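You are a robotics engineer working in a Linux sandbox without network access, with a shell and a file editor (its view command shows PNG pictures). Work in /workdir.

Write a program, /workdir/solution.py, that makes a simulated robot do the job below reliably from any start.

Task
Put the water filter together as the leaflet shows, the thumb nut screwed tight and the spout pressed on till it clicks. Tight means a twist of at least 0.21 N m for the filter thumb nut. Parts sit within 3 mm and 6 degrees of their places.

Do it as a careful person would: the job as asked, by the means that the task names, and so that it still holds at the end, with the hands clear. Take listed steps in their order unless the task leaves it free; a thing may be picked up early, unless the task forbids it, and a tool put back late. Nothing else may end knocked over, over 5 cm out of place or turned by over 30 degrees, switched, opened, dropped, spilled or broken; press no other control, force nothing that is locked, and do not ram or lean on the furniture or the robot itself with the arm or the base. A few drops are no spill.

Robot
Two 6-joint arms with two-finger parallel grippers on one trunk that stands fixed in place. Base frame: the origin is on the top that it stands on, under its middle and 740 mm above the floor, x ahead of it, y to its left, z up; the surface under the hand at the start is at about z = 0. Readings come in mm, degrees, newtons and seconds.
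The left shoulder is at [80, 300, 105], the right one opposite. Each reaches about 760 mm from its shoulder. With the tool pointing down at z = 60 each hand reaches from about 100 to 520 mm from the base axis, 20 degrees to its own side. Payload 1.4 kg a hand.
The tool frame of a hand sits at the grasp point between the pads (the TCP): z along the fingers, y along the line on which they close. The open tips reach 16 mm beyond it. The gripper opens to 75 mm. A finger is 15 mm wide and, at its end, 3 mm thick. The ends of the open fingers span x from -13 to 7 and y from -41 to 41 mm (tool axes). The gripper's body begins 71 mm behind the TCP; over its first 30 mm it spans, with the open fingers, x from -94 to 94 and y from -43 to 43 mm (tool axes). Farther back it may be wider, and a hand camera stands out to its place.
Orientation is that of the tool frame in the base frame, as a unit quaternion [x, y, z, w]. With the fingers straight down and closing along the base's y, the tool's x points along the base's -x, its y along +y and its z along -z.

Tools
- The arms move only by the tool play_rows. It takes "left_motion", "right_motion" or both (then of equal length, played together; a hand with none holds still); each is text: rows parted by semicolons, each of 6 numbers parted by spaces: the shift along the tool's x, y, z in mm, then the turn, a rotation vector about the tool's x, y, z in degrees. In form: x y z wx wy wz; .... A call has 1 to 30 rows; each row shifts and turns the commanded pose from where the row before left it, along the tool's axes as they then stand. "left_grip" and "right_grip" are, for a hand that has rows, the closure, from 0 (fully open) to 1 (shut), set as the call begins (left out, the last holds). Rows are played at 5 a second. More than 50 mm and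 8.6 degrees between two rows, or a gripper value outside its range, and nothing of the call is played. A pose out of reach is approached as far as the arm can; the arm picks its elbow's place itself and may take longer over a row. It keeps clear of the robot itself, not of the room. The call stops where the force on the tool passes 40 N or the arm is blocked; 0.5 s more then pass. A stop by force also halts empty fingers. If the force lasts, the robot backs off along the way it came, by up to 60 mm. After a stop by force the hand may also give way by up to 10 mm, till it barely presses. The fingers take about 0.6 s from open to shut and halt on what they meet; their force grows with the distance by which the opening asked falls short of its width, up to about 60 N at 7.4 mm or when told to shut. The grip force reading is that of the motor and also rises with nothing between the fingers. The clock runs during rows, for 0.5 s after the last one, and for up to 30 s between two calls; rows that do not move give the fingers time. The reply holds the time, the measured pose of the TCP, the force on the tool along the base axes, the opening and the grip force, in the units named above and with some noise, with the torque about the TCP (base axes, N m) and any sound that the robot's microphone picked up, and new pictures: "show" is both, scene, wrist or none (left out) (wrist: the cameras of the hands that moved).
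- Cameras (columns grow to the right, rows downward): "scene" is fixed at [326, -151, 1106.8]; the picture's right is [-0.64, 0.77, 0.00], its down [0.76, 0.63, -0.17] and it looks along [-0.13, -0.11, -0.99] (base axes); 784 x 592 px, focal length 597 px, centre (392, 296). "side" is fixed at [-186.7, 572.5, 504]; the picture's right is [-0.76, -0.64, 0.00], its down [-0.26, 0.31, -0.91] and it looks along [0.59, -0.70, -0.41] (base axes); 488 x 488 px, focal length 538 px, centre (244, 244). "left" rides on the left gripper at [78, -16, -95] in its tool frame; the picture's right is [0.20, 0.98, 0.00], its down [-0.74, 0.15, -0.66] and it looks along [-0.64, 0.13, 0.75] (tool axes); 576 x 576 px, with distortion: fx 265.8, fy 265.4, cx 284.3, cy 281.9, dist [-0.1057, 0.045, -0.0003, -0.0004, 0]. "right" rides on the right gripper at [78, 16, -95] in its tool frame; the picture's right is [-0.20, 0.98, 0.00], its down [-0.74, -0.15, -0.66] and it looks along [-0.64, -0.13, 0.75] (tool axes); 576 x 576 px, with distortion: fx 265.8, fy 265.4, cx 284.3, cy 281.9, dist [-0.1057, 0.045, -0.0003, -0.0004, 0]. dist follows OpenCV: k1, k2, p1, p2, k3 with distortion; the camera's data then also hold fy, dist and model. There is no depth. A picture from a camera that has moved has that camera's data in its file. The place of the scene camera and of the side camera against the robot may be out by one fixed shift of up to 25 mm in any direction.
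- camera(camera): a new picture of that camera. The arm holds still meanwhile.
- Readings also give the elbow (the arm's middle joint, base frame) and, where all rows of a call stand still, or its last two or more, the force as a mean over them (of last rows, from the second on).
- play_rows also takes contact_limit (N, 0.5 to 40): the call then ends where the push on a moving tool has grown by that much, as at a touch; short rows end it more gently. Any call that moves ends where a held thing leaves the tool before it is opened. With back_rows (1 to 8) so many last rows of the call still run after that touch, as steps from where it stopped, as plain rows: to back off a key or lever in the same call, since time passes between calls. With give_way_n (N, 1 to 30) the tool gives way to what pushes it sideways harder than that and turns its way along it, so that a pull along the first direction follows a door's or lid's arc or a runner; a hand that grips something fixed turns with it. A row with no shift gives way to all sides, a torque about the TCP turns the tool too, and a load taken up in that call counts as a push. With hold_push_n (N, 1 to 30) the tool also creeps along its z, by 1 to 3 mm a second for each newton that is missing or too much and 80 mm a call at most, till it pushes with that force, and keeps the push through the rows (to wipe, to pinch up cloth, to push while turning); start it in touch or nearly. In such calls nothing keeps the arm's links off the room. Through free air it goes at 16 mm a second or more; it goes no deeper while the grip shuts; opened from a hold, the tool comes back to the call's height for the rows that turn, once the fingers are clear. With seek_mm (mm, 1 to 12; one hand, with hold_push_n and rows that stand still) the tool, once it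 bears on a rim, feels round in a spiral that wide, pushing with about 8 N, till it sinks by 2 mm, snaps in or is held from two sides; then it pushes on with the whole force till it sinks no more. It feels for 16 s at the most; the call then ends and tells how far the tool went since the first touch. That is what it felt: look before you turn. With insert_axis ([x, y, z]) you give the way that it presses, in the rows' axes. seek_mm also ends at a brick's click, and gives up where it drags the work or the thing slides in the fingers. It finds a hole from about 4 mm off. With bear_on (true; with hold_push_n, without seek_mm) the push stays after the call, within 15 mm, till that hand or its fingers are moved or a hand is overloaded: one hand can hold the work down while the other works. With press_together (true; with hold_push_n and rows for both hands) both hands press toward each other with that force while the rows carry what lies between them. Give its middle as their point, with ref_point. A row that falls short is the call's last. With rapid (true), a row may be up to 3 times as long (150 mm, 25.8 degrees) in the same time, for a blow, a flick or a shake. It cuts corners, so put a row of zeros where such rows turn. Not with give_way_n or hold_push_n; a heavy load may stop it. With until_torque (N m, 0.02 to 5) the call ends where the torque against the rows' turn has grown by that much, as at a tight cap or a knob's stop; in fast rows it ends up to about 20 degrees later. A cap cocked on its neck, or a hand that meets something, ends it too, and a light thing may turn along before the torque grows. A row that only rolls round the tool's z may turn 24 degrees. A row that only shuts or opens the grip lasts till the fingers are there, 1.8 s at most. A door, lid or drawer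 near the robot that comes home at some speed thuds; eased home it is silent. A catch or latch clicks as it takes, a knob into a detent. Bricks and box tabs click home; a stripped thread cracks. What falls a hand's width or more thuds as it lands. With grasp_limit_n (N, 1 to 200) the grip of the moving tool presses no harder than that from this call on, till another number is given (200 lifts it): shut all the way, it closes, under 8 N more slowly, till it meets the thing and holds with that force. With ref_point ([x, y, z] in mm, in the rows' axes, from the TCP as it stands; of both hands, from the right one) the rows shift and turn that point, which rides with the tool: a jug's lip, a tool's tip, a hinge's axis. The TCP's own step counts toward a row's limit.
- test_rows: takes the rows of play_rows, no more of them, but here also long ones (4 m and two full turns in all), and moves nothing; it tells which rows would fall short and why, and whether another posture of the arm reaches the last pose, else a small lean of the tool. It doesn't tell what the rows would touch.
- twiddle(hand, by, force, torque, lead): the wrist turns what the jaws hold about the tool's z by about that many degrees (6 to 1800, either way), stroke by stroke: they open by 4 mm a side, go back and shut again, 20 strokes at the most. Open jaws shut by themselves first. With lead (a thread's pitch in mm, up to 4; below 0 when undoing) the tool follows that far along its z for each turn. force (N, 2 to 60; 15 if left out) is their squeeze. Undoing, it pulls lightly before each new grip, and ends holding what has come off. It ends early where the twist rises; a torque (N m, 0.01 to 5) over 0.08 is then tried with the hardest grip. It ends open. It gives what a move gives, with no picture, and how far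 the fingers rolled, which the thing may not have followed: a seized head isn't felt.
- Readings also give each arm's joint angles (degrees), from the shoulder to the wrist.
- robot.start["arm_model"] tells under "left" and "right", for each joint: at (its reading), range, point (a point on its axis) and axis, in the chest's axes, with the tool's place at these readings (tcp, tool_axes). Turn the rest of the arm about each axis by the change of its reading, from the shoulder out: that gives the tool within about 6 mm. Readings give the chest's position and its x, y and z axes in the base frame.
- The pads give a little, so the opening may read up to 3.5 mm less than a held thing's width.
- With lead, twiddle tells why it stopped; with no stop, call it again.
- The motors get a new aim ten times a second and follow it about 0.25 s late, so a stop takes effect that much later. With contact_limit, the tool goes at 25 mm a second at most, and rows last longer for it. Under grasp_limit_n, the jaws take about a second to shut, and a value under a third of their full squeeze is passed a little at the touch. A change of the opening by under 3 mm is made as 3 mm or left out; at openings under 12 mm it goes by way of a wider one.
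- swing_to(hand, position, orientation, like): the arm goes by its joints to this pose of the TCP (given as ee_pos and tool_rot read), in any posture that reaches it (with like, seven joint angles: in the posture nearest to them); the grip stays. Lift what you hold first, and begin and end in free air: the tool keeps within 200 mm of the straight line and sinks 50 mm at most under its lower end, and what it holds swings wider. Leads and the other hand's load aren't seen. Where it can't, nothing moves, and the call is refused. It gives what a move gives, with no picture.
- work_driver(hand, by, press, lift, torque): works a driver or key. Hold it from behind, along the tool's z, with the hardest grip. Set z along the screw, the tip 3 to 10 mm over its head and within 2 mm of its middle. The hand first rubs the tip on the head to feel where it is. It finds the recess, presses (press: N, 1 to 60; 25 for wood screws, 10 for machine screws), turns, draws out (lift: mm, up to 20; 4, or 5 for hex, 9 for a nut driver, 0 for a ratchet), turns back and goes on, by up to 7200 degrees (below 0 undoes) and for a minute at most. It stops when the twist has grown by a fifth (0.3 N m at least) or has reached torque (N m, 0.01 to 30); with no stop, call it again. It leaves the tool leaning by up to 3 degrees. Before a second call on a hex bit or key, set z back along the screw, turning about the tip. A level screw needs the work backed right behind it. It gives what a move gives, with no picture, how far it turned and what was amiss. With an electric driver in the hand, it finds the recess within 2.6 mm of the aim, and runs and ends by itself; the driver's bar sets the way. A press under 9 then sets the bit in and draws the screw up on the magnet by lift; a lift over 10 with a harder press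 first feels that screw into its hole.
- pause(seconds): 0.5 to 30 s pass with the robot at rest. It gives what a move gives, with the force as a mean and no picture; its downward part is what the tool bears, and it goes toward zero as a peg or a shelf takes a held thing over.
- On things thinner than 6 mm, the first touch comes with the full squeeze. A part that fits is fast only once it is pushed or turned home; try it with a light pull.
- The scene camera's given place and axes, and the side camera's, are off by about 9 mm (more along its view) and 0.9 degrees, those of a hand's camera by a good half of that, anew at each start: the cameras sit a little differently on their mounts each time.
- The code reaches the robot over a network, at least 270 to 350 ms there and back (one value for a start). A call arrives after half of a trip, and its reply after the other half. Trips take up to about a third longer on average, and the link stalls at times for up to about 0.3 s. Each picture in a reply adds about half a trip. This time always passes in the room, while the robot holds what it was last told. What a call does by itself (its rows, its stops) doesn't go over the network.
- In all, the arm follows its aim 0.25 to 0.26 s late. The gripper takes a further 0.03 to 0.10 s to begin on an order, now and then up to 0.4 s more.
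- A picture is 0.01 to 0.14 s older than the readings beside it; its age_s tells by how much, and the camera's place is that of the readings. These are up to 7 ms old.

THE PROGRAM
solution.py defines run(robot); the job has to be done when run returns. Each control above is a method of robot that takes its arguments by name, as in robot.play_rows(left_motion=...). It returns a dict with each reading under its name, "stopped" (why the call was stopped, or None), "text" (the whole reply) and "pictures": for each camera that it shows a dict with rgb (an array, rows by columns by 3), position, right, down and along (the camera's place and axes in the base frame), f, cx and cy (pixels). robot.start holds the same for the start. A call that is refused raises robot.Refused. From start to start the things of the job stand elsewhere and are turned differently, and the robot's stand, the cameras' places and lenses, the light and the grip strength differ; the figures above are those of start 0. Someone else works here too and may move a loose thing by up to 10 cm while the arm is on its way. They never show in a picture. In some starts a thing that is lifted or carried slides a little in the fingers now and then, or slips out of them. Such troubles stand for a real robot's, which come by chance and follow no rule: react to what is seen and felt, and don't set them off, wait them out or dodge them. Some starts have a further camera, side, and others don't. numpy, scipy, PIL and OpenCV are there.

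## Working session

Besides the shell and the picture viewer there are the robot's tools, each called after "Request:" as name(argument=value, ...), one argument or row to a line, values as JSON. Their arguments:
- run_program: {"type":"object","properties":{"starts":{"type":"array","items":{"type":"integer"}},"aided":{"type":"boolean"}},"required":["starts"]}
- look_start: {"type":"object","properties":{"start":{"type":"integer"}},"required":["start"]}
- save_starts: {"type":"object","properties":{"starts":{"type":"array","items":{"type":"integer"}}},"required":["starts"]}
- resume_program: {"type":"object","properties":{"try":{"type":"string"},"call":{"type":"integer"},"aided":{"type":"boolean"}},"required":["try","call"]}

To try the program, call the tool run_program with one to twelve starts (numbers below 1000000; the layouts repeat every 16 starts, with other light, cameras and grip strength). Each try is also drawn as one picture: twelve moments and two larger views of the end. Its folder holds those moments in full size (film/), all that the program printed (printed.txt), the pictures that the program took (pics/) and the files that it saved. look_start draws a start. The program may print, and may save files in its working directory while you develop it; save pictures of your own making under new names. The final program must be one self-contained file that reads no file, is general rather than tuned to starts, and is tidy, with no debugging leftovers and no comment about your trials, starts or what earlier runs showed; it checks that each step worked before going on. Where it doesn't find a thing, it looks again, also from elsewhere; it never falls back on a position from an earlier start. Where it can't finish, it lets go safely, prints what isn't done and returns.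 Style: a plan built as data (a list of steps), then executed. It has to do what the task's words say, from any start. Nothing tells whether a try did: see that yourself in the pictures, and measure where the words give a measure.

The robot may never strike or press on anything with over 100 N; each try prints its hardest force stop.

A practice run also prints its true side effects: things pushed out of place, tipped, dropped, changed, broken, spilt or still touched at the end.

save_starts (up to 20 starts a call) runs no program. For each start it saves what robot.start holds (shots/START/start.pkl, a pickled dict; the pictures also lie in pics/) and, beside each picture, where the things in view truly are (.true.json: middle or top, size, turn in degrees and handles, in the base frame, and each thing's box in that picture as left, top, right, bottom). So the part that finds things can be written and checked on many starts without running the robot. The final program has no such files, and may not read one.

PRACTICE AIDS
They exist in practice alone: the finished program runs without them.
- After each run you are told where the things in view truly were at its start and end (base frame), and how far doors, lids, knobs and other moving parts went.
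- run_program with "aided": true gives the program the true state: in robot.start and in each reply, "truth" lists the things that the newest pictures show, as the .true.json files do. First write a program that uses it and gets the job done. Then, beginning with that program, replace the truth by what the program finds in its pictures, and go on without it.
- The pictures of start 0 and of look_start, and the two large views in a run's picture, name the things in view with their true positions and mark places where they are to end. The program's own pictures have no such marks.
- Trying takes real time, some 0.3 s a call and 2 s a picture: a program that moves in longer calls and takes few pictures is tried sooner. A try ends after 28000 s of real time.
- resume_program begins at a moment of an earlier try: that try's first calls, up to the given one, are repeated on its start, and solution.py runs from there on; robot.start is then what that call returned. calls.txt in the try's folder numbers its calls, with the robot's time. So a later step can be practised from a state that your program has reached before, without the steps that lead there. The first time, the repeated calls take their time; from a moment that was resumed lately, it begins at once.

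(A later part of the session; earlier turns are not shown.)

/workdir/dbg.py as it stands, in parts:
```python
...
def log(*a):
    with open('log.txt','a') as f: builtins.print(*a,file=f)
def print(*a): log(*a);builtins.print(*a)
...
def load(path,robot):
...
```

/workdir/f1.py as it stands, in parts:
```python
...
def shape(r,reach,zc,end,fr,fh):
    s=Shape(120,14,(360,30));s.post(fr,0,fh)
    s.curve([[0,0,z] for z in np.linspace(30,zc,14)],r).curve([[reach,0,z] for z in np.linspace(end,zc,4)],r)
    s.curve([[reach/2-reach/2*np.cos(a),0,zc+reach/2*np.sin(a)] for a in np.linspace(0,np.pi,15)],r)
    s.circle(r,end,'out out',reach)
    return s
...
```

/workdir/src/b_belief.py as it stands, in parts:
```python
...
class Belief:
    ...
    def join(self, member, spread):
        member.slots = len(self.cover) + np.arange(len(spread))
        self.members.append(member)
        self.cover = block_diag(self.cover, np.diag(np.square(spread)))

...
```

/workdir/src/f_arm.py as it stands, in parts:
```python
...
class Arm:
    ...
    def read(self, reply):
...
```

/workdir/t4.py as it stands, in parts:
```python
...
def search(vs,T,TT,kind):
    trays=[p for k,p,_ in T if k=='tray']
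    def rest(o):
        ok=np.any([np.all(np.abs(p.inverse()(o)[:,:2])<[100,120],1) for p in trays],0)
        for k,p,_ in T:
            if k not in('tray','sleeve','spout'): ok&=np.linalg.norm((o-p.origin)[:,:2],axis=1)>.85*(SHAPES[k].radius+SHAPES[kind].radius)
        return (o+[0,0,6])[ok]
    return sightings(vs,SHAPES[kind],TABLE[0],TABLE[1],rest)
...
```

```bash
cd /workdir && grep -n "joints" -B6 -A6 dbg.py | head -70; grep -n " to \| at " runs/059_start181/log.txt | cut -c1-120 | awk 'NR>24' | head -50
```

```text
76-    J=t.jacobian()[:3]-levered(b.jacobian(),t.pose.origin-b.pose.origin)[:3]
77-    R=turn(EZ,arm.q[0]).T
78-    log('   to',tag,'c%d'%DBG['calls'],np.round(R@(t.pose.origin-b.pose.origin),1),'sd',np.sqrt(np.diag(R@J@cell.belief.cover@J.T@R.T)),'tilt',R[:2,:2]@np.degrees(t.pose.axes[:2,2]),'F',R@arm.force)
79-_send=Arm.send
80-def send(self,commands,*a,**k):
81-    ok=_send(self,commands,*a,**k)
82:    with open('joints.pkl','ab') as f: pickle.dump((self.name,DBG['calls'],ok,np.array(commands[-1]),self.q.copy(),self.force,self.torque),f)
83-    return ok
84-Arm.send=send
93:   to 155.0 c100 [ -1.1   0.  155.1] sd [0.7 0.3 0.6] tilt [ 0.  -0.1] F [ 2.8 -0.1  2.9]
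95:   to 124.0 c102 [ -0.3   0.2 127.2] sd [0.7 0.2 0.5] tilt [ 0.  -0.2] F [ 2.1 -1.   3.1]
96:   to 84.0 c103 [-0.4  0.3 84.4] sd [0.7 0.3 0.6] tilt [ 0.5 -0.2] F [-0.6 -0.3  2.3]
99:saved p4 at call 106
110:   at [ 0.9 -0.8  0.8  1.4  2.   0.1]
115:   to 172.0 c125 [ -0.3  -0.6 170.8] sd [0.6 0.3 0.5] tilt [1.2 0.4] F [0.6 0.6 2.3]
117:   to 155.0 c127 [ -1.2  -0.3 153.5] sd [0.6 0.3 0.5] tilt [0.3 0.3] F [2.9 0.7 2.3]
119:   to 124.0 c129 [ -0.2  -0.4 125.3] sd [0.6 0.3 0.5] tilt [0.  0.2] F [1.7 1.3 2.7]
120:   to 68.5 c130 [ 0.2 -0.1 67.1] sd [0.7 0.3 0.5] tilt [ 1. -0.] F [ 0.1 -0.6  2.8]
123:saved p5 at call 133
128:   at [-0.5  0.7  0.3  1.7  1.5  1.3]
133:   to 172.0 c144 [  0.2  -0.3 171.9] sd [0.7 0.3 0.5] tilt [0.1 0.2] F [2.3 1.6 3.5]
135:   to 155.0 c146 [ -0.3  -0.  154.1] sd [0.6 0.2 0.5] tilt [1.  0.3] F [1.2 0.3 1.5]
137:   to 124.0 c148 [  1.   -0.1 125.2] sd [0.7 0.2 0.5] tilt [-0.1  0.4] F [ 3.1 -0.8  3.2]
138:   to 97.0 c149 [-0.2 -0.2 94.7] sd [0.7 0.2 0.5] tilt [0.6 0.3] F [-0.2  1.7  3.5]
141:saved p6 at call 152
146:   at [-0.5 -0.4  0.7 -0.7 -1.5  2.2]
151:   to 172.0 c163 [ -1.8   0.1 171.2] sd [0.6 0.3 0.4] tilt [0.1 0.5] F [ 1.4 -0.2  2.7]
154:   to settled c165 [ -0.5   0.1 168.1] sd [0.6 0.3 0.4] tilt [0.7 0.4] F [-2.2  1.4 -1.6]
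155:   to 155.0 c166 [ -0.1   0.  155.2] sd [0.6 0.3 0.4] tilt [0.2 0.4] F [ 2.4 -0.3  2.4]
157:   to 124.0 c168 [ -0.1   0.1 124.7] sd [0.6 0.3 0.5] tilt [0.1 0.4] F [2.9 0.2 2.1]
158:   to 104.0 c169 [ -0.1   0.  104.8] sd [0.7 0.3 0.5] tilt [0.7 0.4] F [1.4 0.7 2.5]
161:saved p7 at call 172
171:   at [ 0.3 -0.2  0.9 -0.2  1.8 -2. ]
178:   to 172.0 c199 [ -2.3  -0.3 170.2] sd [0.9 0.6 0.6] tilt [0.4 0.2] F [1.8 0.7 2.6]
181:   to settled c203 [ -1.6   0.2 169.6] sd [0.9 0.6 0.5] tilt [0.6 0.1] F [0.3 0.  0.5]
182:   to 155.0 c204 [ -0.9   0.3 155.3] sd [1.  0.6 0.6] tilt [0.3 0. ] F [ 1.6 -0.5  3.4]
185:   to 124.0 c206 [ -0.6   0.3 123.9] sd [1.  0.5 0.5] tilt [ 0.2 -0.1] F [ 1.9 -0.2  1.5]
186:   to 27.0 c207 [-0.  -0.2 26.5] sd [1.1 0.5 0.6] tilt [ 0.1 -0. ] F [ 0.5 -0.3  3. ]
191:saved p8 at call 212
196:   at [ 0.3  0.9  1.5  0.5 -0.1 -0. ]
201:   to 172.0 c225 [  0.    0.4 169.9] sd [0.7 0.3 0.5] tilt [0.3 0. ] F [ 2.2 -0.4  2.2]
203:   to 155.0 c227 [  0.2   0.3 154.6] sd [0.6 0.3 0.5] tilt [ 1.2 -0. ] F [1.7 0.4 2.7]
205:   to 137.0 c229 [  0.5   0.2 137.5] sd [0.7 0.3 0.5] tilt [-0.2  0. ] F [ 2.9 -0.9  2.5]
208:saved p9 at call 232
213:   at [ 0.2  0.2  1.1  1.5 -0.1 -1.4]
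218:   to 174.0 c243 [ -0.    4.3 174.5] sd [0.7 0.3 0.5] tilt [ 0.5 -0.1] F [ 1.  -1.1  2.7]
219:   to 158.0 c244 [ -2.6   4.6 163.7] sd [0.7 0.4 0.5] tilt [-0.5 -0.3] F [ 0.6 -0.6  6.5]
220:   to 172.0 c245 [ -0.9  -0.4 171.3] sd [0.8 0.4 0.5] tilt [ 0. -0.] F [-2.3  1.7 -4. ]
222:   to 157.3 c247 [ -1.8  -0.3 163.6] sd [0.7 0.3 0.5] tilt [ 0.1 -0.1] F [ 0.  -0.3  8.7]
223:   to 169.6144413946854 c248 [ -0.7   0.1 169.9] sd [0.7 0.3 0.5] tilt [-0.6 -0.2] F [-0.4  0.2 -4.3]
225:   to 157.3 c250 [ -2.   -0.1 163.2] sd [0.7 0.3 0.5] tilt [-1.  -0.2] F [-0.1  1.   7.3]
226:   to 169.21338004442134 c251 [ -1.4   0.1 168.9] sd [0.7 0.3 0.5] tilt [ 0.3 -0.2] F [-2.2  0.3 -4.1]
228:   to 157.3 c253 [  0.2  -0.2 159.4] sd [0.7 0.3 0.5] tilt [ 0.1 -0.1] F [-0.1  1.6  2.7]
232:saved p10 at call 257
237:   at [ 0.6  0.2 -0.7 -0.2  0.8  1.1]
288:saved p11 at call 341
313:saved p12 at call 373
320:   at [-3.  -4.5 -6.9 -2.2  1.2  2.5]
327:   at [ 0.5  1.5  1.4  1.   0.6 -0.8]
```

```bash
cd /workdir && cat > t81.py <<'EOF'
import pickle,numpy as np,sys
np.set_printoptions(suppress=True,linewidth=200,precision=2)
f=open('runs/%s/joints.pkl'%sys.argv[1],'rb');last={}
while True:
    try: name,c,ok,cmd,q,F,T=pickle.load(f)
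    except EOFError: break
    if int(sys.argv[2])<=c<=int(sys.argv[3]) and name==sys.argv[4] and (name not in last or np.abs(last[name][0]-cmd).max()>.01 or np.abs(last[name][1]-q).max()>.05) and np.abs(last[name][1]-q).max()>.02:
        print(c,int(ok),'q',q.round(1),'dq',(q-last[name][1]).round(1),'cmd-q',cmd-q,'F',F)
    last[name]=cmd,q
EOF
python3 t81.py 059_start181 360 428 right; sed -n 300,313p runs/059_start181/log.txt | cut -c1-150; cat src/a_geom.py | sed -n '/class Kinematics/,$p'
```

```text
360 1 q [ 11.8 -11.8 102.8  79.5   9.3  45.4] dq [ -0.2  -0.4   0.4  -2.   -1.3 -11.5] cmd-q [-0.9   1.    2.49 -0.41 -0.82 -2.02] F [ 3.   0.1 14.3]
361 1 q [ 11.7 -12.1 103.1  77.8   7.5  33.9] dq [ -0.1  -0.3   0.3  -1.6  -1.8 -11.5] cmd-q [-0.97  0.93  2.55 -0.36 -0.9  -2.29] F [ 2.5 -0.3 12.2]
362 1 q [ 11.4 -12.2 103.2  76.7   5.4  22.4] dq [ -0.2  -0.1   0.1  -1.2  -2.1 -11.5] cmd-q [-0.94  0.78  2.68 -0.39 -0.92 -2.5 ] F [ 1.2  0.2 12.9]
363 1 q [ 11.3 -11.8 103.2  75.8   2.8   9.9] dq [ -0.1   0.4   0.   -0.9  -2.5 -12.5] cmd-q [-1.05  2.14  2.84 -0.22 -0.74 -1.6 ] F [ 0.7 -0.1 12.3]
364 1 q [ 11.3 -12.  103.   75.8   3.2   9.7] dq [-0.1 -0.2 -0.2  0.1  0.3 -0.2] cmd-q [-0.94 -1.31 -1.52  1.61  1.3  -0.47] F [ 1.7  1.2 -5.5]
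365 1 q [ 11.3 -12.7 102.8  76.5   3.2   9.3] dq [ 0.1 -0.7 -0.2  0.6  0.1 -0.4] cmd-q [-1.   -0.62 -1.32  0.97  1.24 -0.06] F [-0.6  1.2 -3.8]
366 1 q [ 12.7 -10.6 101.2  84.2  12.   67.5] dq [ 1.4  2.1 -1.6  7.7  8.8 58.2] cmd-q [-0.42  0.72 -1.24  1.03  1.29  1.61] F [-2.9 -1.3 -3.3]
368 1 q [ 12.2 -10.5 101.1  84.2  11.9  67.4] dq [-0.5  0.1 -0.1 -0.  -0.1 -0.1] cmd-q [-1.1  -0.19 -0.25 -0.    0.18  0.5 ] F [-1.4  0.3 -0.7]
369 1 q [ 12.2 -10.6 101.1  84.1  11.9  67.6] dq [-0.  -0.1  0.  -0.1 -0.   0.2] cmd-q [-1.09 -0.12 -0.29  0.11  0.22  0.34] F [ 0.4  0.3 -0.1]
370 1 q [ 12.2 -11.5 102.3  81.5  10.7  57.6] dq [-0.  -1.   1.2 -2.6 -1.2 -9.9] cmd-q [-1.45  1.8   3.48 -0.45 -0.77 -2.3 ] F [ 0.3  0.4 16. ]
371 1 q [ 12.2 -10.7 101.4  82.3  11.   57.3] dq [-0.   0.8 -0.9  0.9  0.3 -0.4] cmd-q [-1.44  0.45 -1.05  0.79  1.31 -0.95] F [-3.7  0.5 -5. ]
372 1 q [ 12.1 -10.7 101.2  82.4  11.1  56.4] dq [-0.2  0.  -0.2  0.   0.1 -0.8] cmd-q [-1.27  0.43 -0.87  0.76  1.2  -0.1 ] F [-4.3 -0.2 -2.9]
373 1 q [ 13.1 -18.2  95.5  82.7  10.4  55.9] dq [ 1.1 -7.5 -5.7  0.4 -0.7 -0.5] cmd-q [-0.43 -0.65 -1.18 -1.   -0.86 -0.17] F [ 0.1 -1.2 -1.5]
374 1 q [-66.3 -24.   93.6  80.1  -1.   -1.4] dq [-79.5  -5.8  -2.   -2.6 -11.3 -57.3] cmd-q [-0.6   0.01 -1.09 -1.24 -0.93 -1.15] F [ 1.2  0.2 -1.2]
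375 1 q [-68.8 -24.   93.5  80.1  -1.2  -3.8] dq [-2.4 -0.1 -0.1 -0.  -0.3 -2.4] cmd-q [-0.61 -0.09 -1.03 -1.33 -1.   -0.54] F [ 0.8  0.3 -1.6]
383 1 q [ 28.8  24.2  53.4  76.7 -12.  -38.9] dq [ 97.5  48.2 -40.1  -3.4 -10.7 -35.1] cmd-q [-0.46  1.76 -2.18 -0.75 -0.72 -0.65] F [-4.9 -2.5 -2.6]
384 1 q [ 55.   39.   39.4  76.1 -15.  -49. ] dq [ 26.3  14.9 -14.   -0.6  -3.  -10.1] cmd-q [-0.05  0.43  0.48 -0.99 -0.63 -0.29] F [-3.  -4.6 -1. ]
386 1 q [ 54.9  43.6  39.4  78.9 -13.8 -48.2] dq [-0.2  4.6 -0.   2.8  1.3  0.8] cmd-q [-0.29  1.57 -2.18  1.63  1.1   0.82] F [-5.1 -7.2 -4.1]
388 1 q [ 54.9  43.7  47.8  73.7 -14.  -48.3] dq [-0.   0.   8.5 -5.2 -0.2 -0.1] cmd-q [-0.43  1.5  -0.93 -0.73  0.33  0.37] F [-3.3 -3.7 -1.3]
389 1 q [ 54.8  43.4  45.5  73.7 -13.3 -45.8] dq [-0.1 -0.2 -2.3 -0.1  0.7  2.5] cmd-q [-0.36  0.06 -0.87  0.25  0.98  0.91] F [ 0.2 -1.7 -0.7]
390 1 q [ 54.8  43.6  47.4  73.9 -13.5 -46.1] dq [ 0.   0.1  1.9  0.2 -0.1 -0.3] cmd-q [-0.44 -0.26 -0.28  0.01  0.2  -0.78] F [0.2 1.4 1.8]
391 1 q [ 54.8  43.5  47.5  73.8 -13.5 -46.2] dq [-0.  -0.   0.1 -0.  -0.  -0.1] cmd-q [-0.43 -0.21 -0.38  0.05  0.22 -0.67] F [-0.4 -0.6 -0.8]
392 1 q [ 54.5  32.6  40.8  77.8 -14.2 -46.1] dq [ -0.3 -10.9  -6.8   4.   -0.7   0.1] cmd-q [-0.78 -0.65 -3.52  0.48 -0.77  0.22] F [-0.2 -0.1 -2.5]
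393 1 q [ 54.5  32.8  40.4  78.1 -14.3 -46.1] dq [ 0.   0.2 -0.4  0.3 -0.1 -0. ] cmd-q [-0.81 -0.87 -3.09  0.17 -0.68  0.24] F [ 0.1  0.3 -1.7]
394 1 q [-47.6 -14.2  85.3  79.5  -4.2 -11.4] dq [-102.1  -47.    45.     1.5   10.1   34.7] cmd-q [-0.6  -0.18  0.32  0.99  1.69  1.22] F [ 2.6 -1.4  3. ]
395 1 q [-68.7 -23.7  94.   80.2  -1.3  -3.3] dq [-21.1  -9.5   8.6   0.6   2.9   8.1] cmd-q [-0.1   0.09  0.67  0.66  0.89  0.21] F [ 3.5 -1.4  2.6]
403 1 q [ 33.4  15.8  71.   62.1 -27.5 -38.5] dq [102.1  39.4 -23.  -18.1 -26.2 -35.2] cmd-q [-0.54  0.3   0.25 -2.25 -0.63 -0.09] F [-4.  -3.8 -3.9]
404 1 q [ 62.2  26.3  66.2  55.6 -34.6 -48. ] dq [28.9 10.6 -4.8 -6.4 -7.1 -9.5] cmd-q [ 0.1   1.05 -1.24 -1.36 -1.07 -0.73] F [-1.7 -6.  -4.1]
406 1 q [ 62.4  25.   76.6  45.9 -34.1 -48.4] dq [ 0.1 -1.3 10.4 -9.7  0.5 -0.5] cmd-q [ 0.04 -2.6   1.56 -1.57  1.28 -0.43] F [3.2 6.1 1.8]
408 1 q [ 62.3  25.2  83.   40.  -34.2 -48.4] dq [-0.   0.1  6.4 -5.9 -0.2  0. ] cmd-q [-0.2   1.28  0.83 -1.4   0.28  0.11] F [0.6 0.4 2.6]
409 1 q [ 62.3  25.1  82.3  40.1 -34.2 -48.4] dq [-0.1 -0.1 -0.6  0.1  0.  -0. ] cmd-q [-0.17 -0.17 -0.9  -0.46  0.06  0.14] F [-0.5 -2.6 -1.8]
410 1 q [ 62.3  25.2  82.3  40.2 -34.2 -49.5] dq [ 0.1  0.1 -0.1  0.1 -0.  -1.1] cmd-q [-0.31 -0.3   0.07  1.2   0.14 -0.61] F [1.1 0.  0.4]
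411 1 q [ 62.3  25.2  82.4  40.4 -34.5 -49.5] dq [-0.  -0.   0.1  0.1 -0.3  0. ] cmd-q [-0.29 -0.27 -0.02  1.06  0.41 -0.65] F [ 0.7 -0.8  1.6]
412 1 q [ 62.   25.6  72.3  50.9 -34.4 -49.4] dq [ -0.3   0.5 -10.1  10.5   0.1   0.1] cmd-q [-0.62  0.91 -1.24  0.66  0.04  0.93] F [-3.1 -5.6 -3.4]
413 1 q [ 62.   25.5  72.6  50.8 -34.4 -49.3] dq [-0.  -0.1  0.3 -0.1  0.1  0.1] cmd-q [-0.61  1.05 -1.5   0.78 -0.03  0.81] F [-3.  -5.9 -3.9]
414 1 q [-11.   -3.1  98.5  76.1  38.8  72.7] dq [-73.  -28.6  25.9  25.3  73.2 122. ] cmd-q [-1.14 -0.5   0.12  1.74  2.21  2.33] F [3.9 0.2 1.4]
415 1 q [-13.8  -3.8 102.8  73.7  41.9  78.1] dq [-2.8 -0.7  4.3 -2.4  3.1  5.4] cmd-q [-0.65 -1.    0.66 -1.02  1.43  0.79] F [ 3.  -0.9  1.2]
417 1 q [-13.7  -1.9 102.9  73.5  41.8  78.8] dq [ 0.1  1.9  0.1 -0.2 -0.1  0.7] cmd-q [-0.37  1.41 -0.36  0.06  0.24  0.99] F [-1.4  0.1  1.7]
419 1 q [-13.7  -1.  103.1  73.4  41.8  78.8] dq [ 0.   0.9  0.2 -0.1  0.1  0.1] cmd-q [-0.3   1.25 -0.37 -0.02  0.03  1.16] F [-0.8  0.   0.2]
420 1 q [-13.6   1.3 102.8  76.6  43.9  90.9] dq [ 0.1  2.3 -0.3  3.2  2.1 12. ] cmd-q [-0.38  2.19  0.07  1.13 -0.12  1.41] F [-3.8  0.   4.9]
421 1 q [-13.6  -1.2 102.7  76.6  41.2  87.9] dq [ 0.  -2.5 -0.1 -0.1 -2.8 -2.9] cmd-q [-0.3  -0.64 -0.09 -0.08 -0.69 -0.56] F [ 3.3 -1.2  1.5]
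423 1 q [-13.5   1.3 102.7  76.5  43.5  89.1] dq [ 0.1  2.4  0.1 -0.1  2.4  1.1] cmd-q [-0.38  2.67 -0.27 -0.03  0.14  1.66] F [-3.   1.   5.4]
424 1 q [-13.5  -1.  102.8  76.4  41.6  86.9] dq [-0.  -2.3  0.1 -0.  -1.9 -2.1] cmd-q [-0.25 -0.51 -0.3  -0.1  -0.76 -0.21] F [ 2.8 -2.1  1.1]
426 1 q [-12.7   2.5 102.9  76.4  41.6  90.5] dq [ 0.8  3.5  0.1  0.  -0.   3.6] cmd-q [ 0.06  1.29 -0.28 -0.14  0.31  0.93] F [-1.9  0.6  0. ]
428 1 q [-12.9   2.4 102.9  76.4  41.   90.5] dq [-0.2 -0.1  0.1 -0.  -0.6 -0. ] cmd-q [-0.09  0.35 -0.28 -0.1  -0.68  0.24] F [ 0.1 -0.3  0.4]
   look 106 c356 r g0.00 jump [ 0.1  0.   0.1  0.  -0.   0. ] ba7 li7 mi8 RI5 DI4 DI1 re6 di8 nu8 CA1 sl6
   nut True [  0.1  -0.1 152.3] miss 1.8 base [ 273.8 -257.8] -19.9
   wind 60 T 0.26 F [ 2.9  1.  12.9] gap 30.9 off [  0.5   0.1 163.1]
   wind 48 T 0.28 F [ 3.   0.1 14.3] gap 30.9 off [  0.6  -0.  163. ]
   wind 36 T 0.32 F [ 2.5 -0.3 12.2] gap 30.9 off [  0.7   0.3 162.9]
   wind 24 T 0.39 F [ 1.2  0.2 12.9] gap 30.9 off [  1.    0.  162.9]
   wind 12 T 0.28 F [ 0.7 -0.1 12.3] gap 30.6 off [  1.8   1.  162. ]
   wind 13 T 0.08 F [ 1.7  1.2 -5.5] gap 30.6 off [  2.    1.2 163.3]
   look 107 c367 r g0.00 jump [-0.2  0.  -0.1  0.   0.1 -0. ] ba7 li7 MI6 RI4 DI4 DI1 re6 di7 nu8 CA4 sl6
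   nut True [  0.1  -0.1 152.3] miss 1.8 base [ 273.9 -258.1] -19.7
   wind 60 T 0.49 F [ 0.3  0.4 16. ] gap 30.3 off [  0.    1.4 163.6]
   wind 61 T 0.23 F [-3.7  0.5 -5. ] gap 30.3 off [ -0.1   1.8 165. ]
The thumb nut is tight: 0.40 N m.
saved p12 at call 373
class Kinematics:
    """Joints: waist, shoulder, elbow, wrist pitch, wrist swing, roll; measured from the arm's foot."""

    UPPER, FORE, FORE_RISE, WRIST = 264.0, 252.25, 13.76, 73.8
    TCP = np.array([44.0, 0.0, 166.5])
    LOW = np.array([-140.0, -88.0, 2.0, -88.0, -88.0, -118.0])
    HIGH = np.array([140.0, 118.0, 160.0, 88.0, 88.0, 118.0])

    @classmethod
    def chain(cls, q):
        """Elbow and wrist positions, and the pose of the tool."""
        waist = turn(EZ, q[0])
        a, b = np.radians([q[1], q[1] + q[2] - cls.FORE_RISE])
        elbow = np.array([20.0 + cls.UPPER * np.sin(a), 0.0, cls.UPPER * np.cos(a)])
        wrist = elbow + cls.FORE * np.array([np.sin(b), 0.0, np.cos(b)])
        pitched = turn(EY, q[1] + q[2] + q[3] - 180.0)
        axes = waist @ pitched @ turn(EX, q[4]) @ turn(EZ, q[5]) @ TOOL_DOWN
        return waist @ elbow, waist @ wrist, Pose(axes, waist @ (wrist - cls.WRIST * pitched[:, 2]) + axes @ cls.TCP)

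    @classmethod
    def forward(cls, q):
        return cls.chain(q)[2]

    @classmethod
    def inverse(cls, pose):
        """Joint angles for a pose; beyond the length of the arm the elbow comes out straight."""
        centre = pose(-cls.TCP)
        waist = bearing(centre)
        m = turn(EZ, -waist) @ pose.axes @ TOOL_DOWN
        pitch, swing, roll = np.arctan2(m[0, 2], m[2, 2]), -np.arcsin(m[1, 2]), np.arctan2(m[1, 0], m[1, 1])
        out = np.hypot(centre[0], centre[1]) - 20.0 + cls.WRIST * np.sin(pitch)
        up = centre[2] + cls.WRIST * np.cos(pitch)
        bend = np.arccos(np.clip((out ** 2 + up ** 2 - cls.UPPER ** 2 - cls.FORE ** 2) / (2 * cls.UPPER * cls.FORE), -1, 1))
        shoulder = np.arctan2(out, up) - np.arctan2(cls.FORE * np.sin(bend), cls.UPPER + cls.FORE * np.cos(bend))
        elbow = bend + np.radians(cls.FORE_RISE)
        return np.r_[waist, np.degrees([shoulder, elbow, pitch + np.pi - shoulder - elbow, swing, roll])]

    @classmethod
    def margin(cls, q):
        """Degrees left to the nearest joint stop or to a stretched elbow."""
        return min(np.min(q - cls.LOW), np.min(cls.HIGH - q), q[2] - 30.0)

    @classmethod
    def linkage(cls, q):
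        """A point on each joint's axis, the axes, and the pose of the tool."""
        elbow, wrist, tool = cls.chain(q)
        centre = tool(-cls.TCP)
        level = heading(q[0] + 90.0)
        points = np.array([[0.0, 0.0, 0.0], 20.0 * heading(q[0]), elbow, wrist, centre, centre])
        return points, np.array([EZ, level, level, level, np.cross(level, unit(wrist - centre)), -tool.axes[:, 2]]), tool

    @classmethod
    def twists(cls, q):
        """The shift (at the foot) and turn that a degree of each joint gives the hand."""
        points, axes, _ = cls.linkage(q)
        return np.vstack([np.radians(np.cross(points, axes)).T, axes.T])

    @classmethod
    def loads(cls, q):
        """The levers (dm) by which like weights at the elbow, wrist and hand turn each joint."""
        points, axes, tool = cls.linkage(q)
        weights = [(points[2], 2), (points[3], 3), (tool([-40.0, 0.0, -110.0]), 6)]
        return sum((axes[:, 1] * (at[0] - points[:, 0]) - axes[:, 0] * (at[1] - points[:, 1])) * (np.arange(6) < borne)
                   for at, borne in weights) / 100.0
```

```bash
cd /workdir && python3 - <<'EOF'
import cv2,glob,numpy as np
ims=[cv2.imread(glob.glob('runs/059_start181/o%03d_*'%k)[0]) for k in (118,119,120,121)]
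print(ims[0].shape)
h=ims[0].shape[0]
ims=[cv2.resize(im[int(h*.05):int(h*.75),int(h*.2):int(h*.8)],None,fx=800/h*1.25,fy=800/h*1.25) for im in ims]
cv2.imwrite('v/a.png',np.vstack([np.hstack(ims[:2]),np.hstack(ims[2:])]))
EOF
```

```text
(1152, 1152, 3)
```

View /workdir/v/a.png

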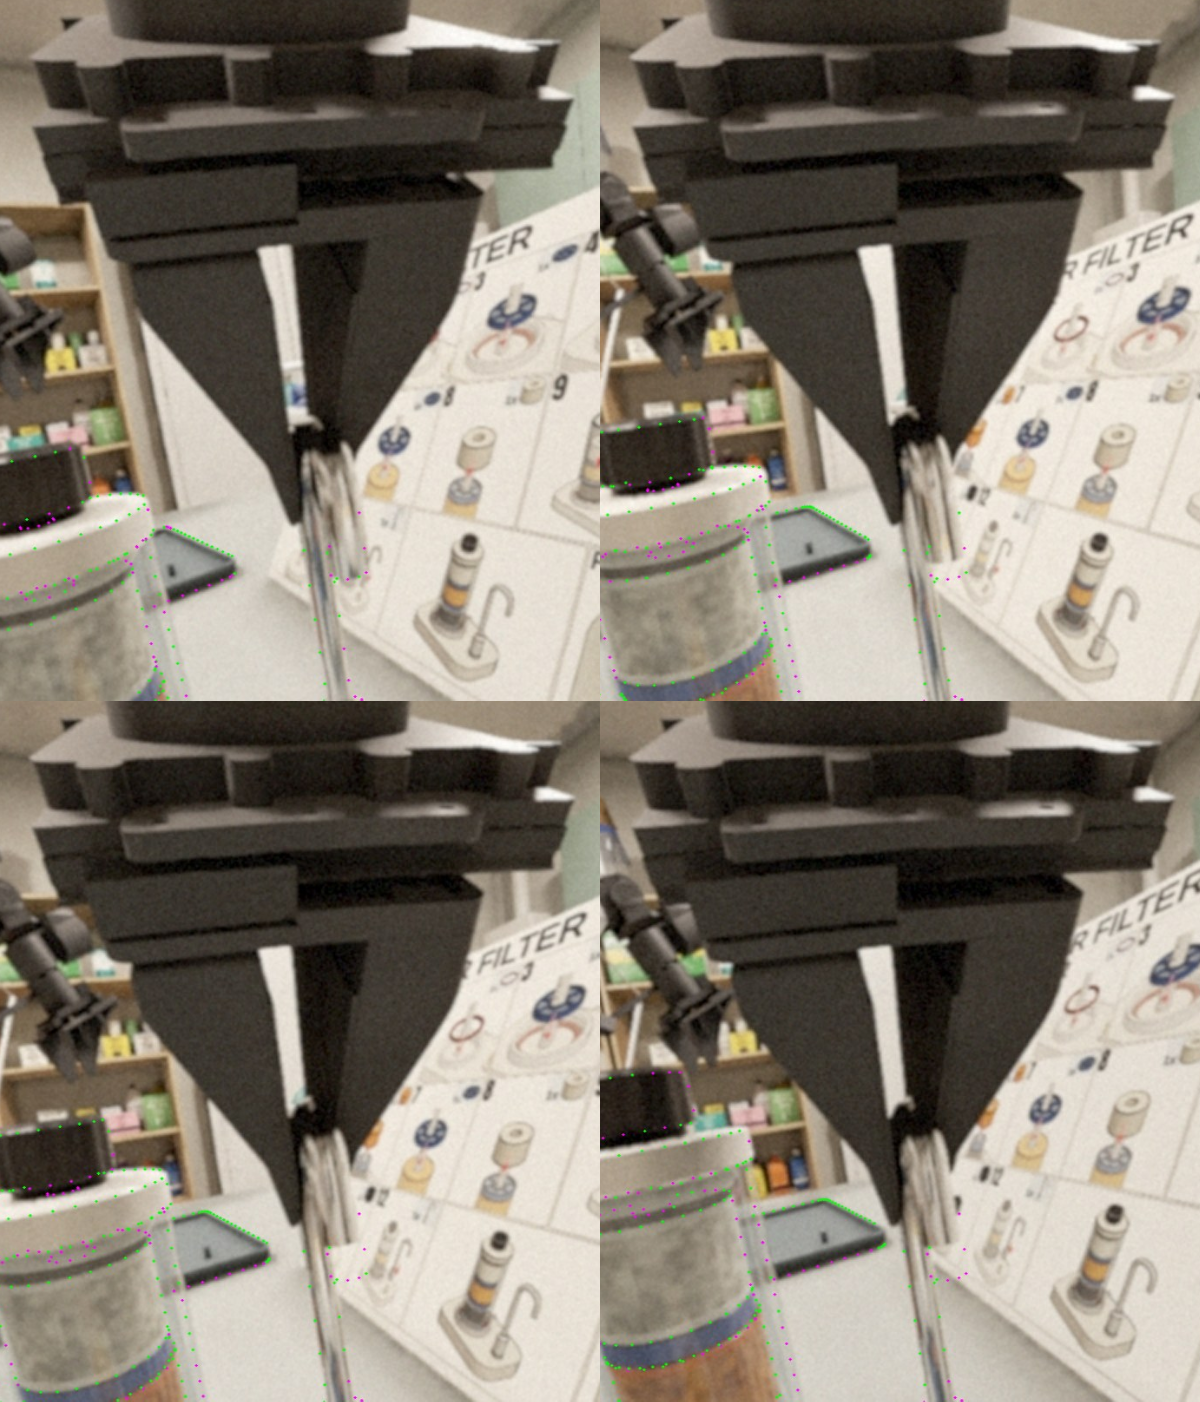

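```bash
cd /workdir && python3 - <<'EOF'
import cv2,glob,numpy as np
ims=[cv2.imread(glob.glob('runs/059_start181/o%03d_*'%k)[0]) for k in (117,118,119,120,121)]
ims=[cv2.resize(im[520:1152,500:720],None,fx=1.3,fy=1.3) for im in ims]
cv2.imwrite('v/a.png',np.hstack(ims))
EOF
```

```text
(no output)
```

View /workdir/v/a.png

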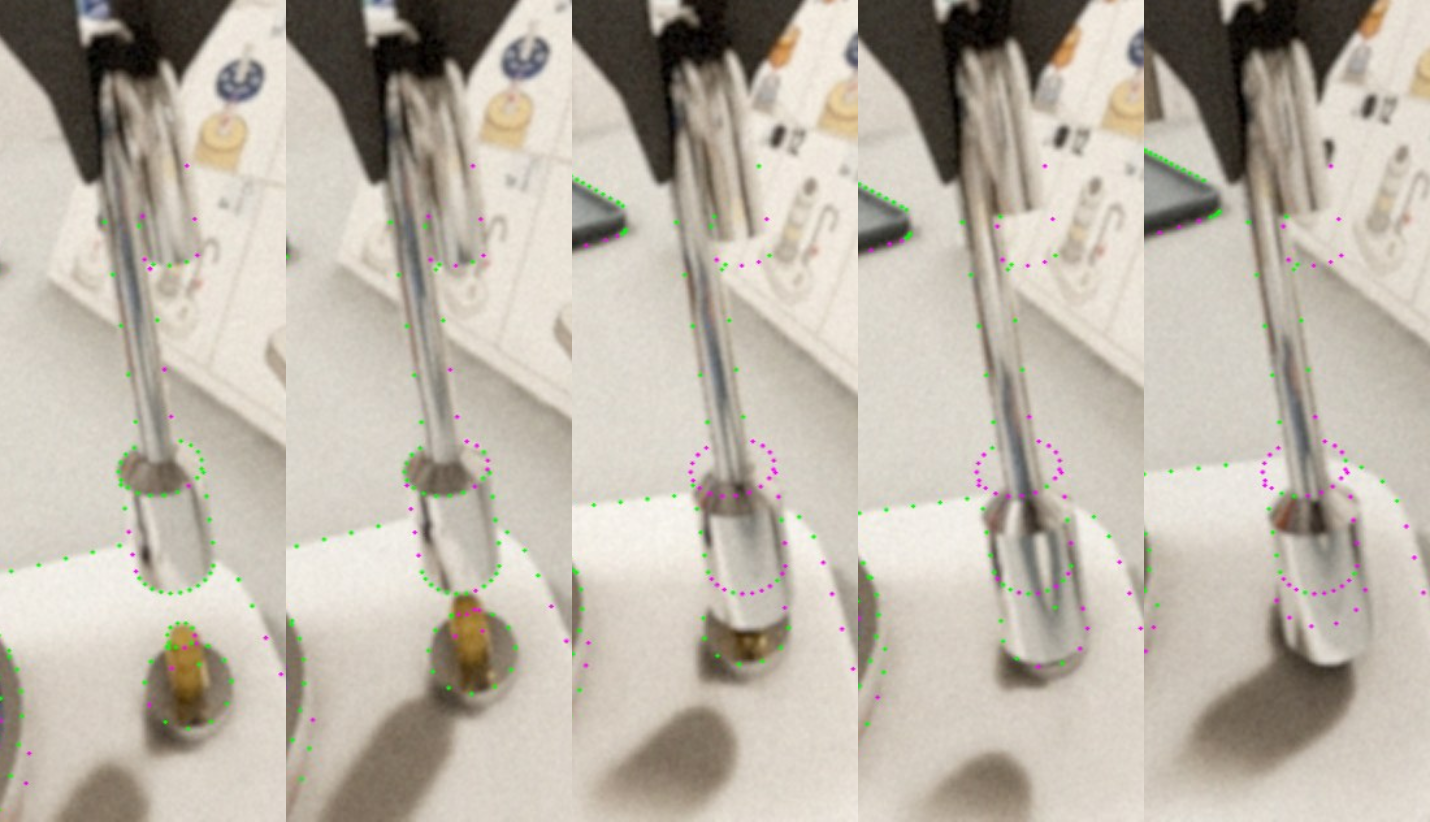

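```bash
cd /workdir && cat > t82.py <<'EOF'
import pickle,numpy as np,sys,glob,re
np.set_printoptions(suppress=True,linewidth=200,precision=1)
rows=[]
for d in sorted(glob.glob('runs/0[345]*')):
    try: f=open(d+'/joints.pkl','rb');L=open(d+'/log.txt').read().split('\n')
    except: continue
    if int(d[5:8])<36: continue
    last={};dq={}
    while True:
        try: name,c,ok,cmd,q,F,T=pickle.load(f)
        except Exception: break
        if name in last: dq[c]=q-last[name]
        last[name]=q
    step=None;first=True
    for l in L:
        if l.startswith('== step'): step=int(l.split()[2]);first=True
        m=re.match(r'\s+to (155.0|157.3|30.0) c(\d+) \[(.*?)\]',l)
        if m and first:
            first=False;z=float(m[3].split()[2]);top=39 if step==13 else 164
            rows.append((step,z>top-2.5,*np.abs(dq[int(m[2])])))
            if step==13 and z>top-2.5: print(d,m[2],z,dq[int(m[2])])
r=np.array(rows)
for s in sorted(set(r[:,0])): print(int(s),int(r[r[:,0]==s,1].sum()),(r[:,0]==s).sum(),end=' | ')
print()
for sel,nm in ((np.isin(r[:,0],(9,10,13)),'tight'),(~np.isin(r[:,0],(9,10,13)),'loose')):
  for lo,hi in ((0,.5),(.5,1.5),(1.5,3),(3,5),(5,8),(8,40)):
    k=sel&(r[:,7]>=lo)&(r[:,7]<hi);print(nm,'roll',lo,hi,int(r[k,1].sum()),k.sum())
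k=np.isin(r[:,0],(9,10,13))
for j in (2,4,5,6):
  print('joint',j-1,[(lo,int(r[k&(r[:,j]>=lo)&(r[:,j]<hi),1].sum()),int((k&(r[:,j]>=lo)&(r[:,j]<hi)).sum())) for lo,hi in ((0,.2),(.2,.6),(.6,1.5),(1.5,2.5),(2.5,30))])
EOF
python3 t82.py
```

```text
runs/048_start5 369 38.4 [ 0.2 -4.4  6.1 -4.9 -0.2 -2.2]
runs/048_start77 543 51.9 [-0.1 -2.1  2.6 -5.8  0.1 -1.8]
runs/049_start46 374 41.3 [-0.  -1.   2.1 -1.7  0.1  0.4]
runs/051_start92 344 37.9 [ 0.  -3.7  5.6 -3.7  0.  -0.5]
runs/051_start94 341 39.2 [-0.1 -1.   2.1 -1.3 -0.   0.5]
runs/052_start121 357 39.4 [-0.1 -0.7  1.6 -0.9  0.1 -0.3]
runs/052_start123 363 38.7 [  0.   -1.    2.9   1.1  -0.5 -13.4]
runs/052_start97 363 41.9 [-0.1  1.3 -0.6  0.7 -0.1 -2. ]
runs/055_start152 347 38.6 [ 0.  -1.4  2.7 -1.8 -0.  -0.1]
runs/055_start154 343 39.1 [-0.1 -4.3  5.5 -4.  -0.1 -2.5]
runs/055_start155 360 38.0 [ 0.2 -0.4  2.1 -1.5 -0.1  1.1]
runs/056_start171 379 38.1 [ 0.2 -0.9  3.  -1.8 -0.1 -1.3]
runs/056_start176 359 38.2 [ 0.1 -0.8  2.2 -1.6 -0.   0. ]
runs/059_start181 420 39.1 [ 0.1  2.3 -0.3  3.2  2.1 12. ]
runs/059_start183 367 38.4 [ 0.1 -0.8  1.8 -1.2  0.1  0.1]
runs/059_start185 366 38.3 [ 0.1 -4.6  6.2 -4.2  0.  -2.1]
runs/059_start186 351 38.6 [-0.1 -4.8  5.6 -4.5 -0.1 -3.1]
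1 0 69 | 2 0 69 | 3 0 69 | 4 0 69 | 5 0 69 | 6 0 69 | 7 0 69 | 8 0 70 | 9 15 70 | 10 10 68 | 13 17 68 | 
tight roll 0 0.5 30 148
tight roll 0.5 1.5 4 32
tight roll 1.5 3 5 12
tight roll 3 5 1 3
tight roll 5 8 0 0
tight roll 8 40 2 11
loose roll 0 0.5 0 464
loose roll 0.5 1.5 0 57
loose roll 1.5 3 0 21
loose roll 3 5 0 10
loose roll 5 8 0 0
loose roll 8 40 0 1
joint 1 [(0, 40, 195), (0.2, 2, 11), (0.6, 0, 0), (1.5, 0, 0), (2.5, 0, 0)]
joint 3 [(0, 0, 8), (0.2, 2, 3), (0.6, 0, 0), (1.5, 14, 36), (2.5, 26, 159)]
joint 4 [(0, 0, 10), (0.2, 0, 7), (0.6, 9, 19), (1.5, 13, 55), (2.5, 20, 115)]
joint 5 [(0, 40, 185), (0.2, 1, 17), (0.6, 0, 3), (1.5, 1, 1), (2.5, 0, 0)]
```

```bash
cd /workdir && for d in 048_start5 051_start92 051_start94 052_start121 052_start123 055_start152 055_start154 055_start155 056_start171 056_start176 059_start183 059_start185 059_start186; do echo "$d: $(awk '/== step 13/,/== step 14/' runs/$d/log.txt | awk '/in hand/,/seat/' | python3 -c "
import sys,re
o=[]
for l in sys.stdin:
    l=l.strip()
    if l.startswith('look'): o.append('L'+l.split()[1]+''.join(re.findall(r' (sp\d+|SP\d+)',l)))
    elif l.startswith('to'):
        m=re.search(r'\[(.*?)\]',l); o.append('(%s)'%','.join(m[1].split()))
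    elif l.startswith('slid'): o.append('?'+l.split()[4])
    elif ':' in l: o.append(l.split(':')[1])
print(' '.join(o))")"; done | cut -c1-420
```

```text
048_start5: L103sp7 ?0.68 (67.8,-25.,50.2) L104sp7 (67.8,-25.4,45.5) (65.,-24.9,38.4) (66.8,-25.,43.7) L105sp8 (67.4,-25.4,30.9) L106sp8 (67.9,-25.4,29.1) L107sp7
051_start92: L104sp7 ?0.70 (-11.4,70.7,47.2) L105sp8 (-15.9,71.2,37.9) (-13.4,71.1,41.7) L106sp7 (-12.7,70.5,30.) L107sp8 (-11.8,71.3,30.4) L108sp9
051_start94: L105sp7 (67.6,-25.1,49.1) L106sp8 (67.,-24.5,44.4) (63.9,-24.7,39.2) (66.2,-25.1,44.5) L107sp8 (67.8,-25.3,32.7) L108sp9 (66.7,-26.1,29.) L109sp8
052_start121: L106sp7 (42.4,59.2,47.5) L107sp8 (41.5,58.1,43.6) (38.9,58.2,39.4) (41.4,58.5,45.4) L108sp8 (42.1,58.3,32.1) L109sp7 (42.2,58.9,30.8) L110sp8
052_start123: L108sp7 ?0.74 (42.4,57.6,46.5) L109sp7 ?0.77 (40.7,57.5,38.7) (42.6,57.3,45.3) L110sp8 (42.3,56.6,29.1) L111sp9 L112sp9
055_start152: L102sp8 (0.5,-71.6,48.5) L103sp8 (0.1,-72.2,44.3) (-2.5,-72.1,38.6) (-1.,-72.3,44.2) L104sp8 (0.7,-73.2,30.6) L105sp9 (0.7,-73.,31.2) L106sp9
055_start154: L101sp7 (40.2,-58.7,47.2) L102sp7 (36.6,-58.3,39.1) (37.8,-57.9,41.9) L103sp6 ?0.79 (38.5,-58.8,38.3) (37.1,-58.2,41.4) L104sp7 ?0.78 (37.9,-58.9,38.) (41.8,-59.1,46.1) L105sp8 (41.7,-57.7,30.2) L106sp8 (44.4,-58.6,30.9) L107sp8
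055_start155: L103sp7 (42.1,57.6,45.4) L104sp8 (42.5,58.2,45.2) (38.9,57.7,38.) (44.4,57.4,44.5) L105sp8 (43.2,57.5,31.1) L106sp8 (42.7,58.1,30.8) L107sp9
056_start171: L107sp8 (48.1,53.4,46.7) L108sp7 ?0.70 (45.6,53.1,38.1) (48.2,53.4,43.9) L109sp7 ?0.62 (48.1,53.4,31.7) L110sp8 (47.4,54.4,30.4) L111sp8
056_start176: L104sp8 (36.2,-61.7,47.7) L105sp8 (37.,-61.3,44.1) (34.5,-61.3,38.2) (35.8,-61.6,43.9) L106sp8 (37.4,-62.2,33.1) L107sp8 (37.,-62.5,31.1) L108sp8
059_start183: L104sp7 (-22.8,68.6,48.5) L105sp9 (-23.7,68.,43.5) (-26.4,68.2,38.4) (-22.7,68.9,45.3) L106sp9 (-23.8,67.8,30.4) L107sp8 (-23.7,68.3,30.5) L108sp7
059_start185: L106sp7 (42.4,57.1,45.8) L107sp8 (40.3,57.4,38.3) (43.5,57.2,45.1) L108sp8 (43.4,57.7,30.5) L109sp8 (43.8,57.5,30.9) L110sp8
059_start186: L103sp7 (42.9,-58.1,44.5) L104sp7 ?0.73 (43.6,-57.8,45.) (40.9,-57.3,38.6) (43.7,-57.5,45.5) L105sp8 (41.5,-58.2,29.3) L106sp7 L107sp7
```

```bash
cd /workdir && sed -n 20,72p dbg.py | grep -n "pkl" ; cat > t83.py <<'EOF'
import glob,re
for d in sorted(glob.glob('runs/0[45]*')):
    try: L=open(d+'/log.txt').read().split('\n')
    except: continue
    if int(d[5:8])<44: continue
    step=None
    for l in L:
        if l.startswith('== step'): step=int(l.split()[2])
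        m=re.match(r'\s+look (\d+)',l)
        if m: k=m[1]
        m=re.match(r'\s+slid\? \w+ (\S+) -> (\S+) \[(.*)\]',l)
        if m and step in(13,14) and (float(m[1])<0.56 or max(abs(float(x)) for x in m[3].split())>3): print(d[5:],step,k,m[1],m[2],' '.join(m[3].split()))
EOF
python3 t83.py | head -70
```

```text
27:    pickle.dump((dict(rgb=v.rgb,f=v.focal[0],fy=v.focal[1],cx=v.centre[0]+.5,cy=v.centre[1]+.5,dist=v.radial),v.eye.axes,v.eye.origin,v.open>.5,[(t.kind,t.pose.axes,t.pose.origin,t.found) for t in self.things],DBG['truth']),open('v%03d.pkl'%DBG['n'],'wb'))
43:    pickle.dump((obj,dict(DBG,last=None)),open(name+'.pkl','wb'));log('saved',name,'at call',DBG['calls'])
46:    obj,d=pickle.load(open('/workdir/runs/'+path+'.pkl','rb'));DBG.update(d)
048_start200 13 104 0.54 0.68 -1.5 0.2 -2.6 -0.3 -1.4 0.
048_start200 14 111 0.00 0.00 -48.9 0. -1.1 0. -40. 0.
048_start200 14 115 0.00 0.00 11.7 0. 1.8 0. 5. -0.
048_start200 14 116 0.00 0.00 -1.2 0. 1.8 -0. 0. 0.
048_start222 14 116 0.00 0.00 -38.4 -0. -0.5 0. -25. -0.
048_start222 14 120 0.00 0.00 -17.9 0. 0.7 0. -10. -0.
048_start5 14 111 0.00 0.00 -17.8 -0. -2.4 -0. -10. -0.
048_start5 14 115 0.00 0.00 -41.7 -0. -2.6 0. -25. -0.
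048_start77 13 156 0.47 0.37 1. 0. 5.5 -0. -5. -0.
048_start77 13 157 0.33 0.40 16.2 0. -3.8 -0. 10. -0.
048_start77 13 159 0.40 0.45 14. -0. -3.5 0. 5. -0.
048_start77 13 162 0.35 0.52 -2.9 -0. 5.7 0. -10. -0.
048_start77 13 163 0.32 0.41 11.3 -0. 6.9 0. 5. 0.
048_start77 13 166 0.41 0.34 16.7 -0. -2.4 -0. 10. -0.
048_start77 13 168 0.45 0.56 -1.4 0.1 12.7 0.9 -4.9 1.3
048_start77 13 169 0.48 0.52 0.6 -0. 8.8 -0. -5. 0.
048_start77 13 170 0.32 0.26 15.8 -0. 2.3 0. 5. 0.
048_start77 13 171 0.29 0.27 -73.4 0. -6.5 -0. -45. -0.
048_start77 13 172 0.40 0.38 21.6 -0. 4.9 0. 5. -0.
048_start77 13 173 0.39 0.41 1.9 -0. 1. -0. 0. 0.
049_start46 13 120 0.33 0.32 -55.3 0. 10.9 0. -45. -0.
051_start77 13 111 0.62 0.62 -0.4 -0. 3.2 0.6 0.2 0.3
051_start84 14 113 0.00 0.00 -0.6 -0. -2.9 0. -0. -0.
051_start84 14 117 0.00 0.00 -1.9 0. -10.3 -0. -0. 0.
051_start84 14 118 0.00 0.00 5.1 0. 25. 0. -0. 0.
051_start85 14 112 0.00 0.00 -32.3 0. 1.3 -0. -20. 0.
051_start85 14 116 0.00 0.00 0.3 -0. 1.5 -0. 0. -0.
051_start85 14 117 0.00 0.00 -1.3 -0. -5.9 0. 0. -0.
051_start87 13 106 0.69 0.80 -0.7 0.1 3.1 0.1 0.4 0.6
051_start88 14 110 0.00 0.00 0.9 0. 4.4 -0. 0. 0.
051_start88 14 114 0.00 0.00 -2.6 0. -11.7 0. -0. -0.
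051_start89 14 108 0.00 0.00 -73.7 -0. 7. 0. -50. -0.
051_start89 14 109 0.00 0.00 0.3 0. 1.5 -0. 0. -0.
051_start89 14 113 0.00 0.00 -0. 0. -0. -0. -0. 0.
051_start90 14 108 0.00 0.00 -0.6 0. -2.9 -0. 0. 0.
051_start90 14 112 0.00 0.00 -0.6 -0. -2.9 0. -0. 0.
051_start92 14 111 0.00 0.00 -0.6 -0. -2.9 0. 0. 0.
051_start92 14 112 0.00 0.00 -0. -0. -0. 0. 0. -0.
051_start94 14 113 0.00 0.00 2.9 0. 13.2 0. 0. -0.
051_start94 14 117 0.00 0.00 -0.3 0. -1.5 -0. -0. 0.
051_start94 14 118 0.00 0.00 -33.1 0. 21.8 0. -25. 0.
051_start95 14 126 0.00 0.00 -2.1 0. -4. -0. 0. 0.
051_start95 14 130 0.00 0.00 -31.1 0. 22.7 -0. -25. -0.
052_start120 14 112 0.00 0.00 -1.3 -0. -5.9 0. -0. 0.
052_start120 14 116 0.00 0.00 -0. 0. -0. -0. -0. 0.
052_start120 14 117 0.00 0.00 -0. -0. -0. -0. -0. 0.
052_start121 14 114 0.00 0.00 6.3 -0. 15.6 0. -0. -0.
052_start121 14 118 0.00 0.00 4.9 0. 14.3 0. -0. 0.
052_start121 14 119 0.00 0.00 3.6 0. 16.1 -0. -0. -0.
052_start122 14 108 0.00 0.00 3.3 0. 14.6 -0. 0. 0.
052_start122 14 112 0.00 0.00 -1.7 -0. -7.3 0. 0. 0.
052_start123 14 116 0.00 0.00 -0.3 0. -1.5 -0. -0. 0.
052_start123 14 120 0.00 0.00 0.3 0. 1.5 -0. 0. -0.
052_start123 14 121 0.00 0.00 -1.2 0. -5.9 0. -0. -0.
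052_start124 14 108 0.00 0.00 39.4 -0. -8. -0. 25. 0.
052_start124 14 109 0.00 0.00 -1.8 -0. -8.8 -0. -0. -0.
052_start126 14 112 0.00 0.00 6.4 -0. 17.4 0. -0. -0.
052_start126 14 116 0.00 0.00 0.3 -0. 1.5 0. -0. 0.
052_start127 14 114 0.00 0.00 4.9 0. 9.3 -0. -0. 0.
052_start127 14 118 0.00 0.00 -0.9 0. -2.9 -0. -0. -0.
052_start128 14 111 0.00 0.00 5.1 0. 23.5 -0. -0. 0.
052_start128 14 115 0.00 0.00 1. -0. 4.4 0. -0. 0.
052_start96 14 113 0.00 0.00 41.4 0. 9.2 -0. 25. 0.
052_start96 14 117 0.00 0.00 -1.5 -0. -7.4 -0. 0. 0.
052_start96 14 118 0.00 0.00 2.6 -0. 13.2 -0. 0. 0.
052_start97 14 116 0.00 0.00 0.3 0. 1.5 -0. 0. 0.
052_start97 14 117 0.00 0.00 -2.2 -0. -10.3 -0. 0. -0.
052_start97 14 121 0.00 0.00 0.6 0. 2.9 0. -0. -0.
052_start97 14 122 0.00 0.00 4.9 0. 23.5 -0. 0. -0.
055_start145 14 111 0.00 0.00 -0.3 -0. -1.5 0. -0. -0.
```

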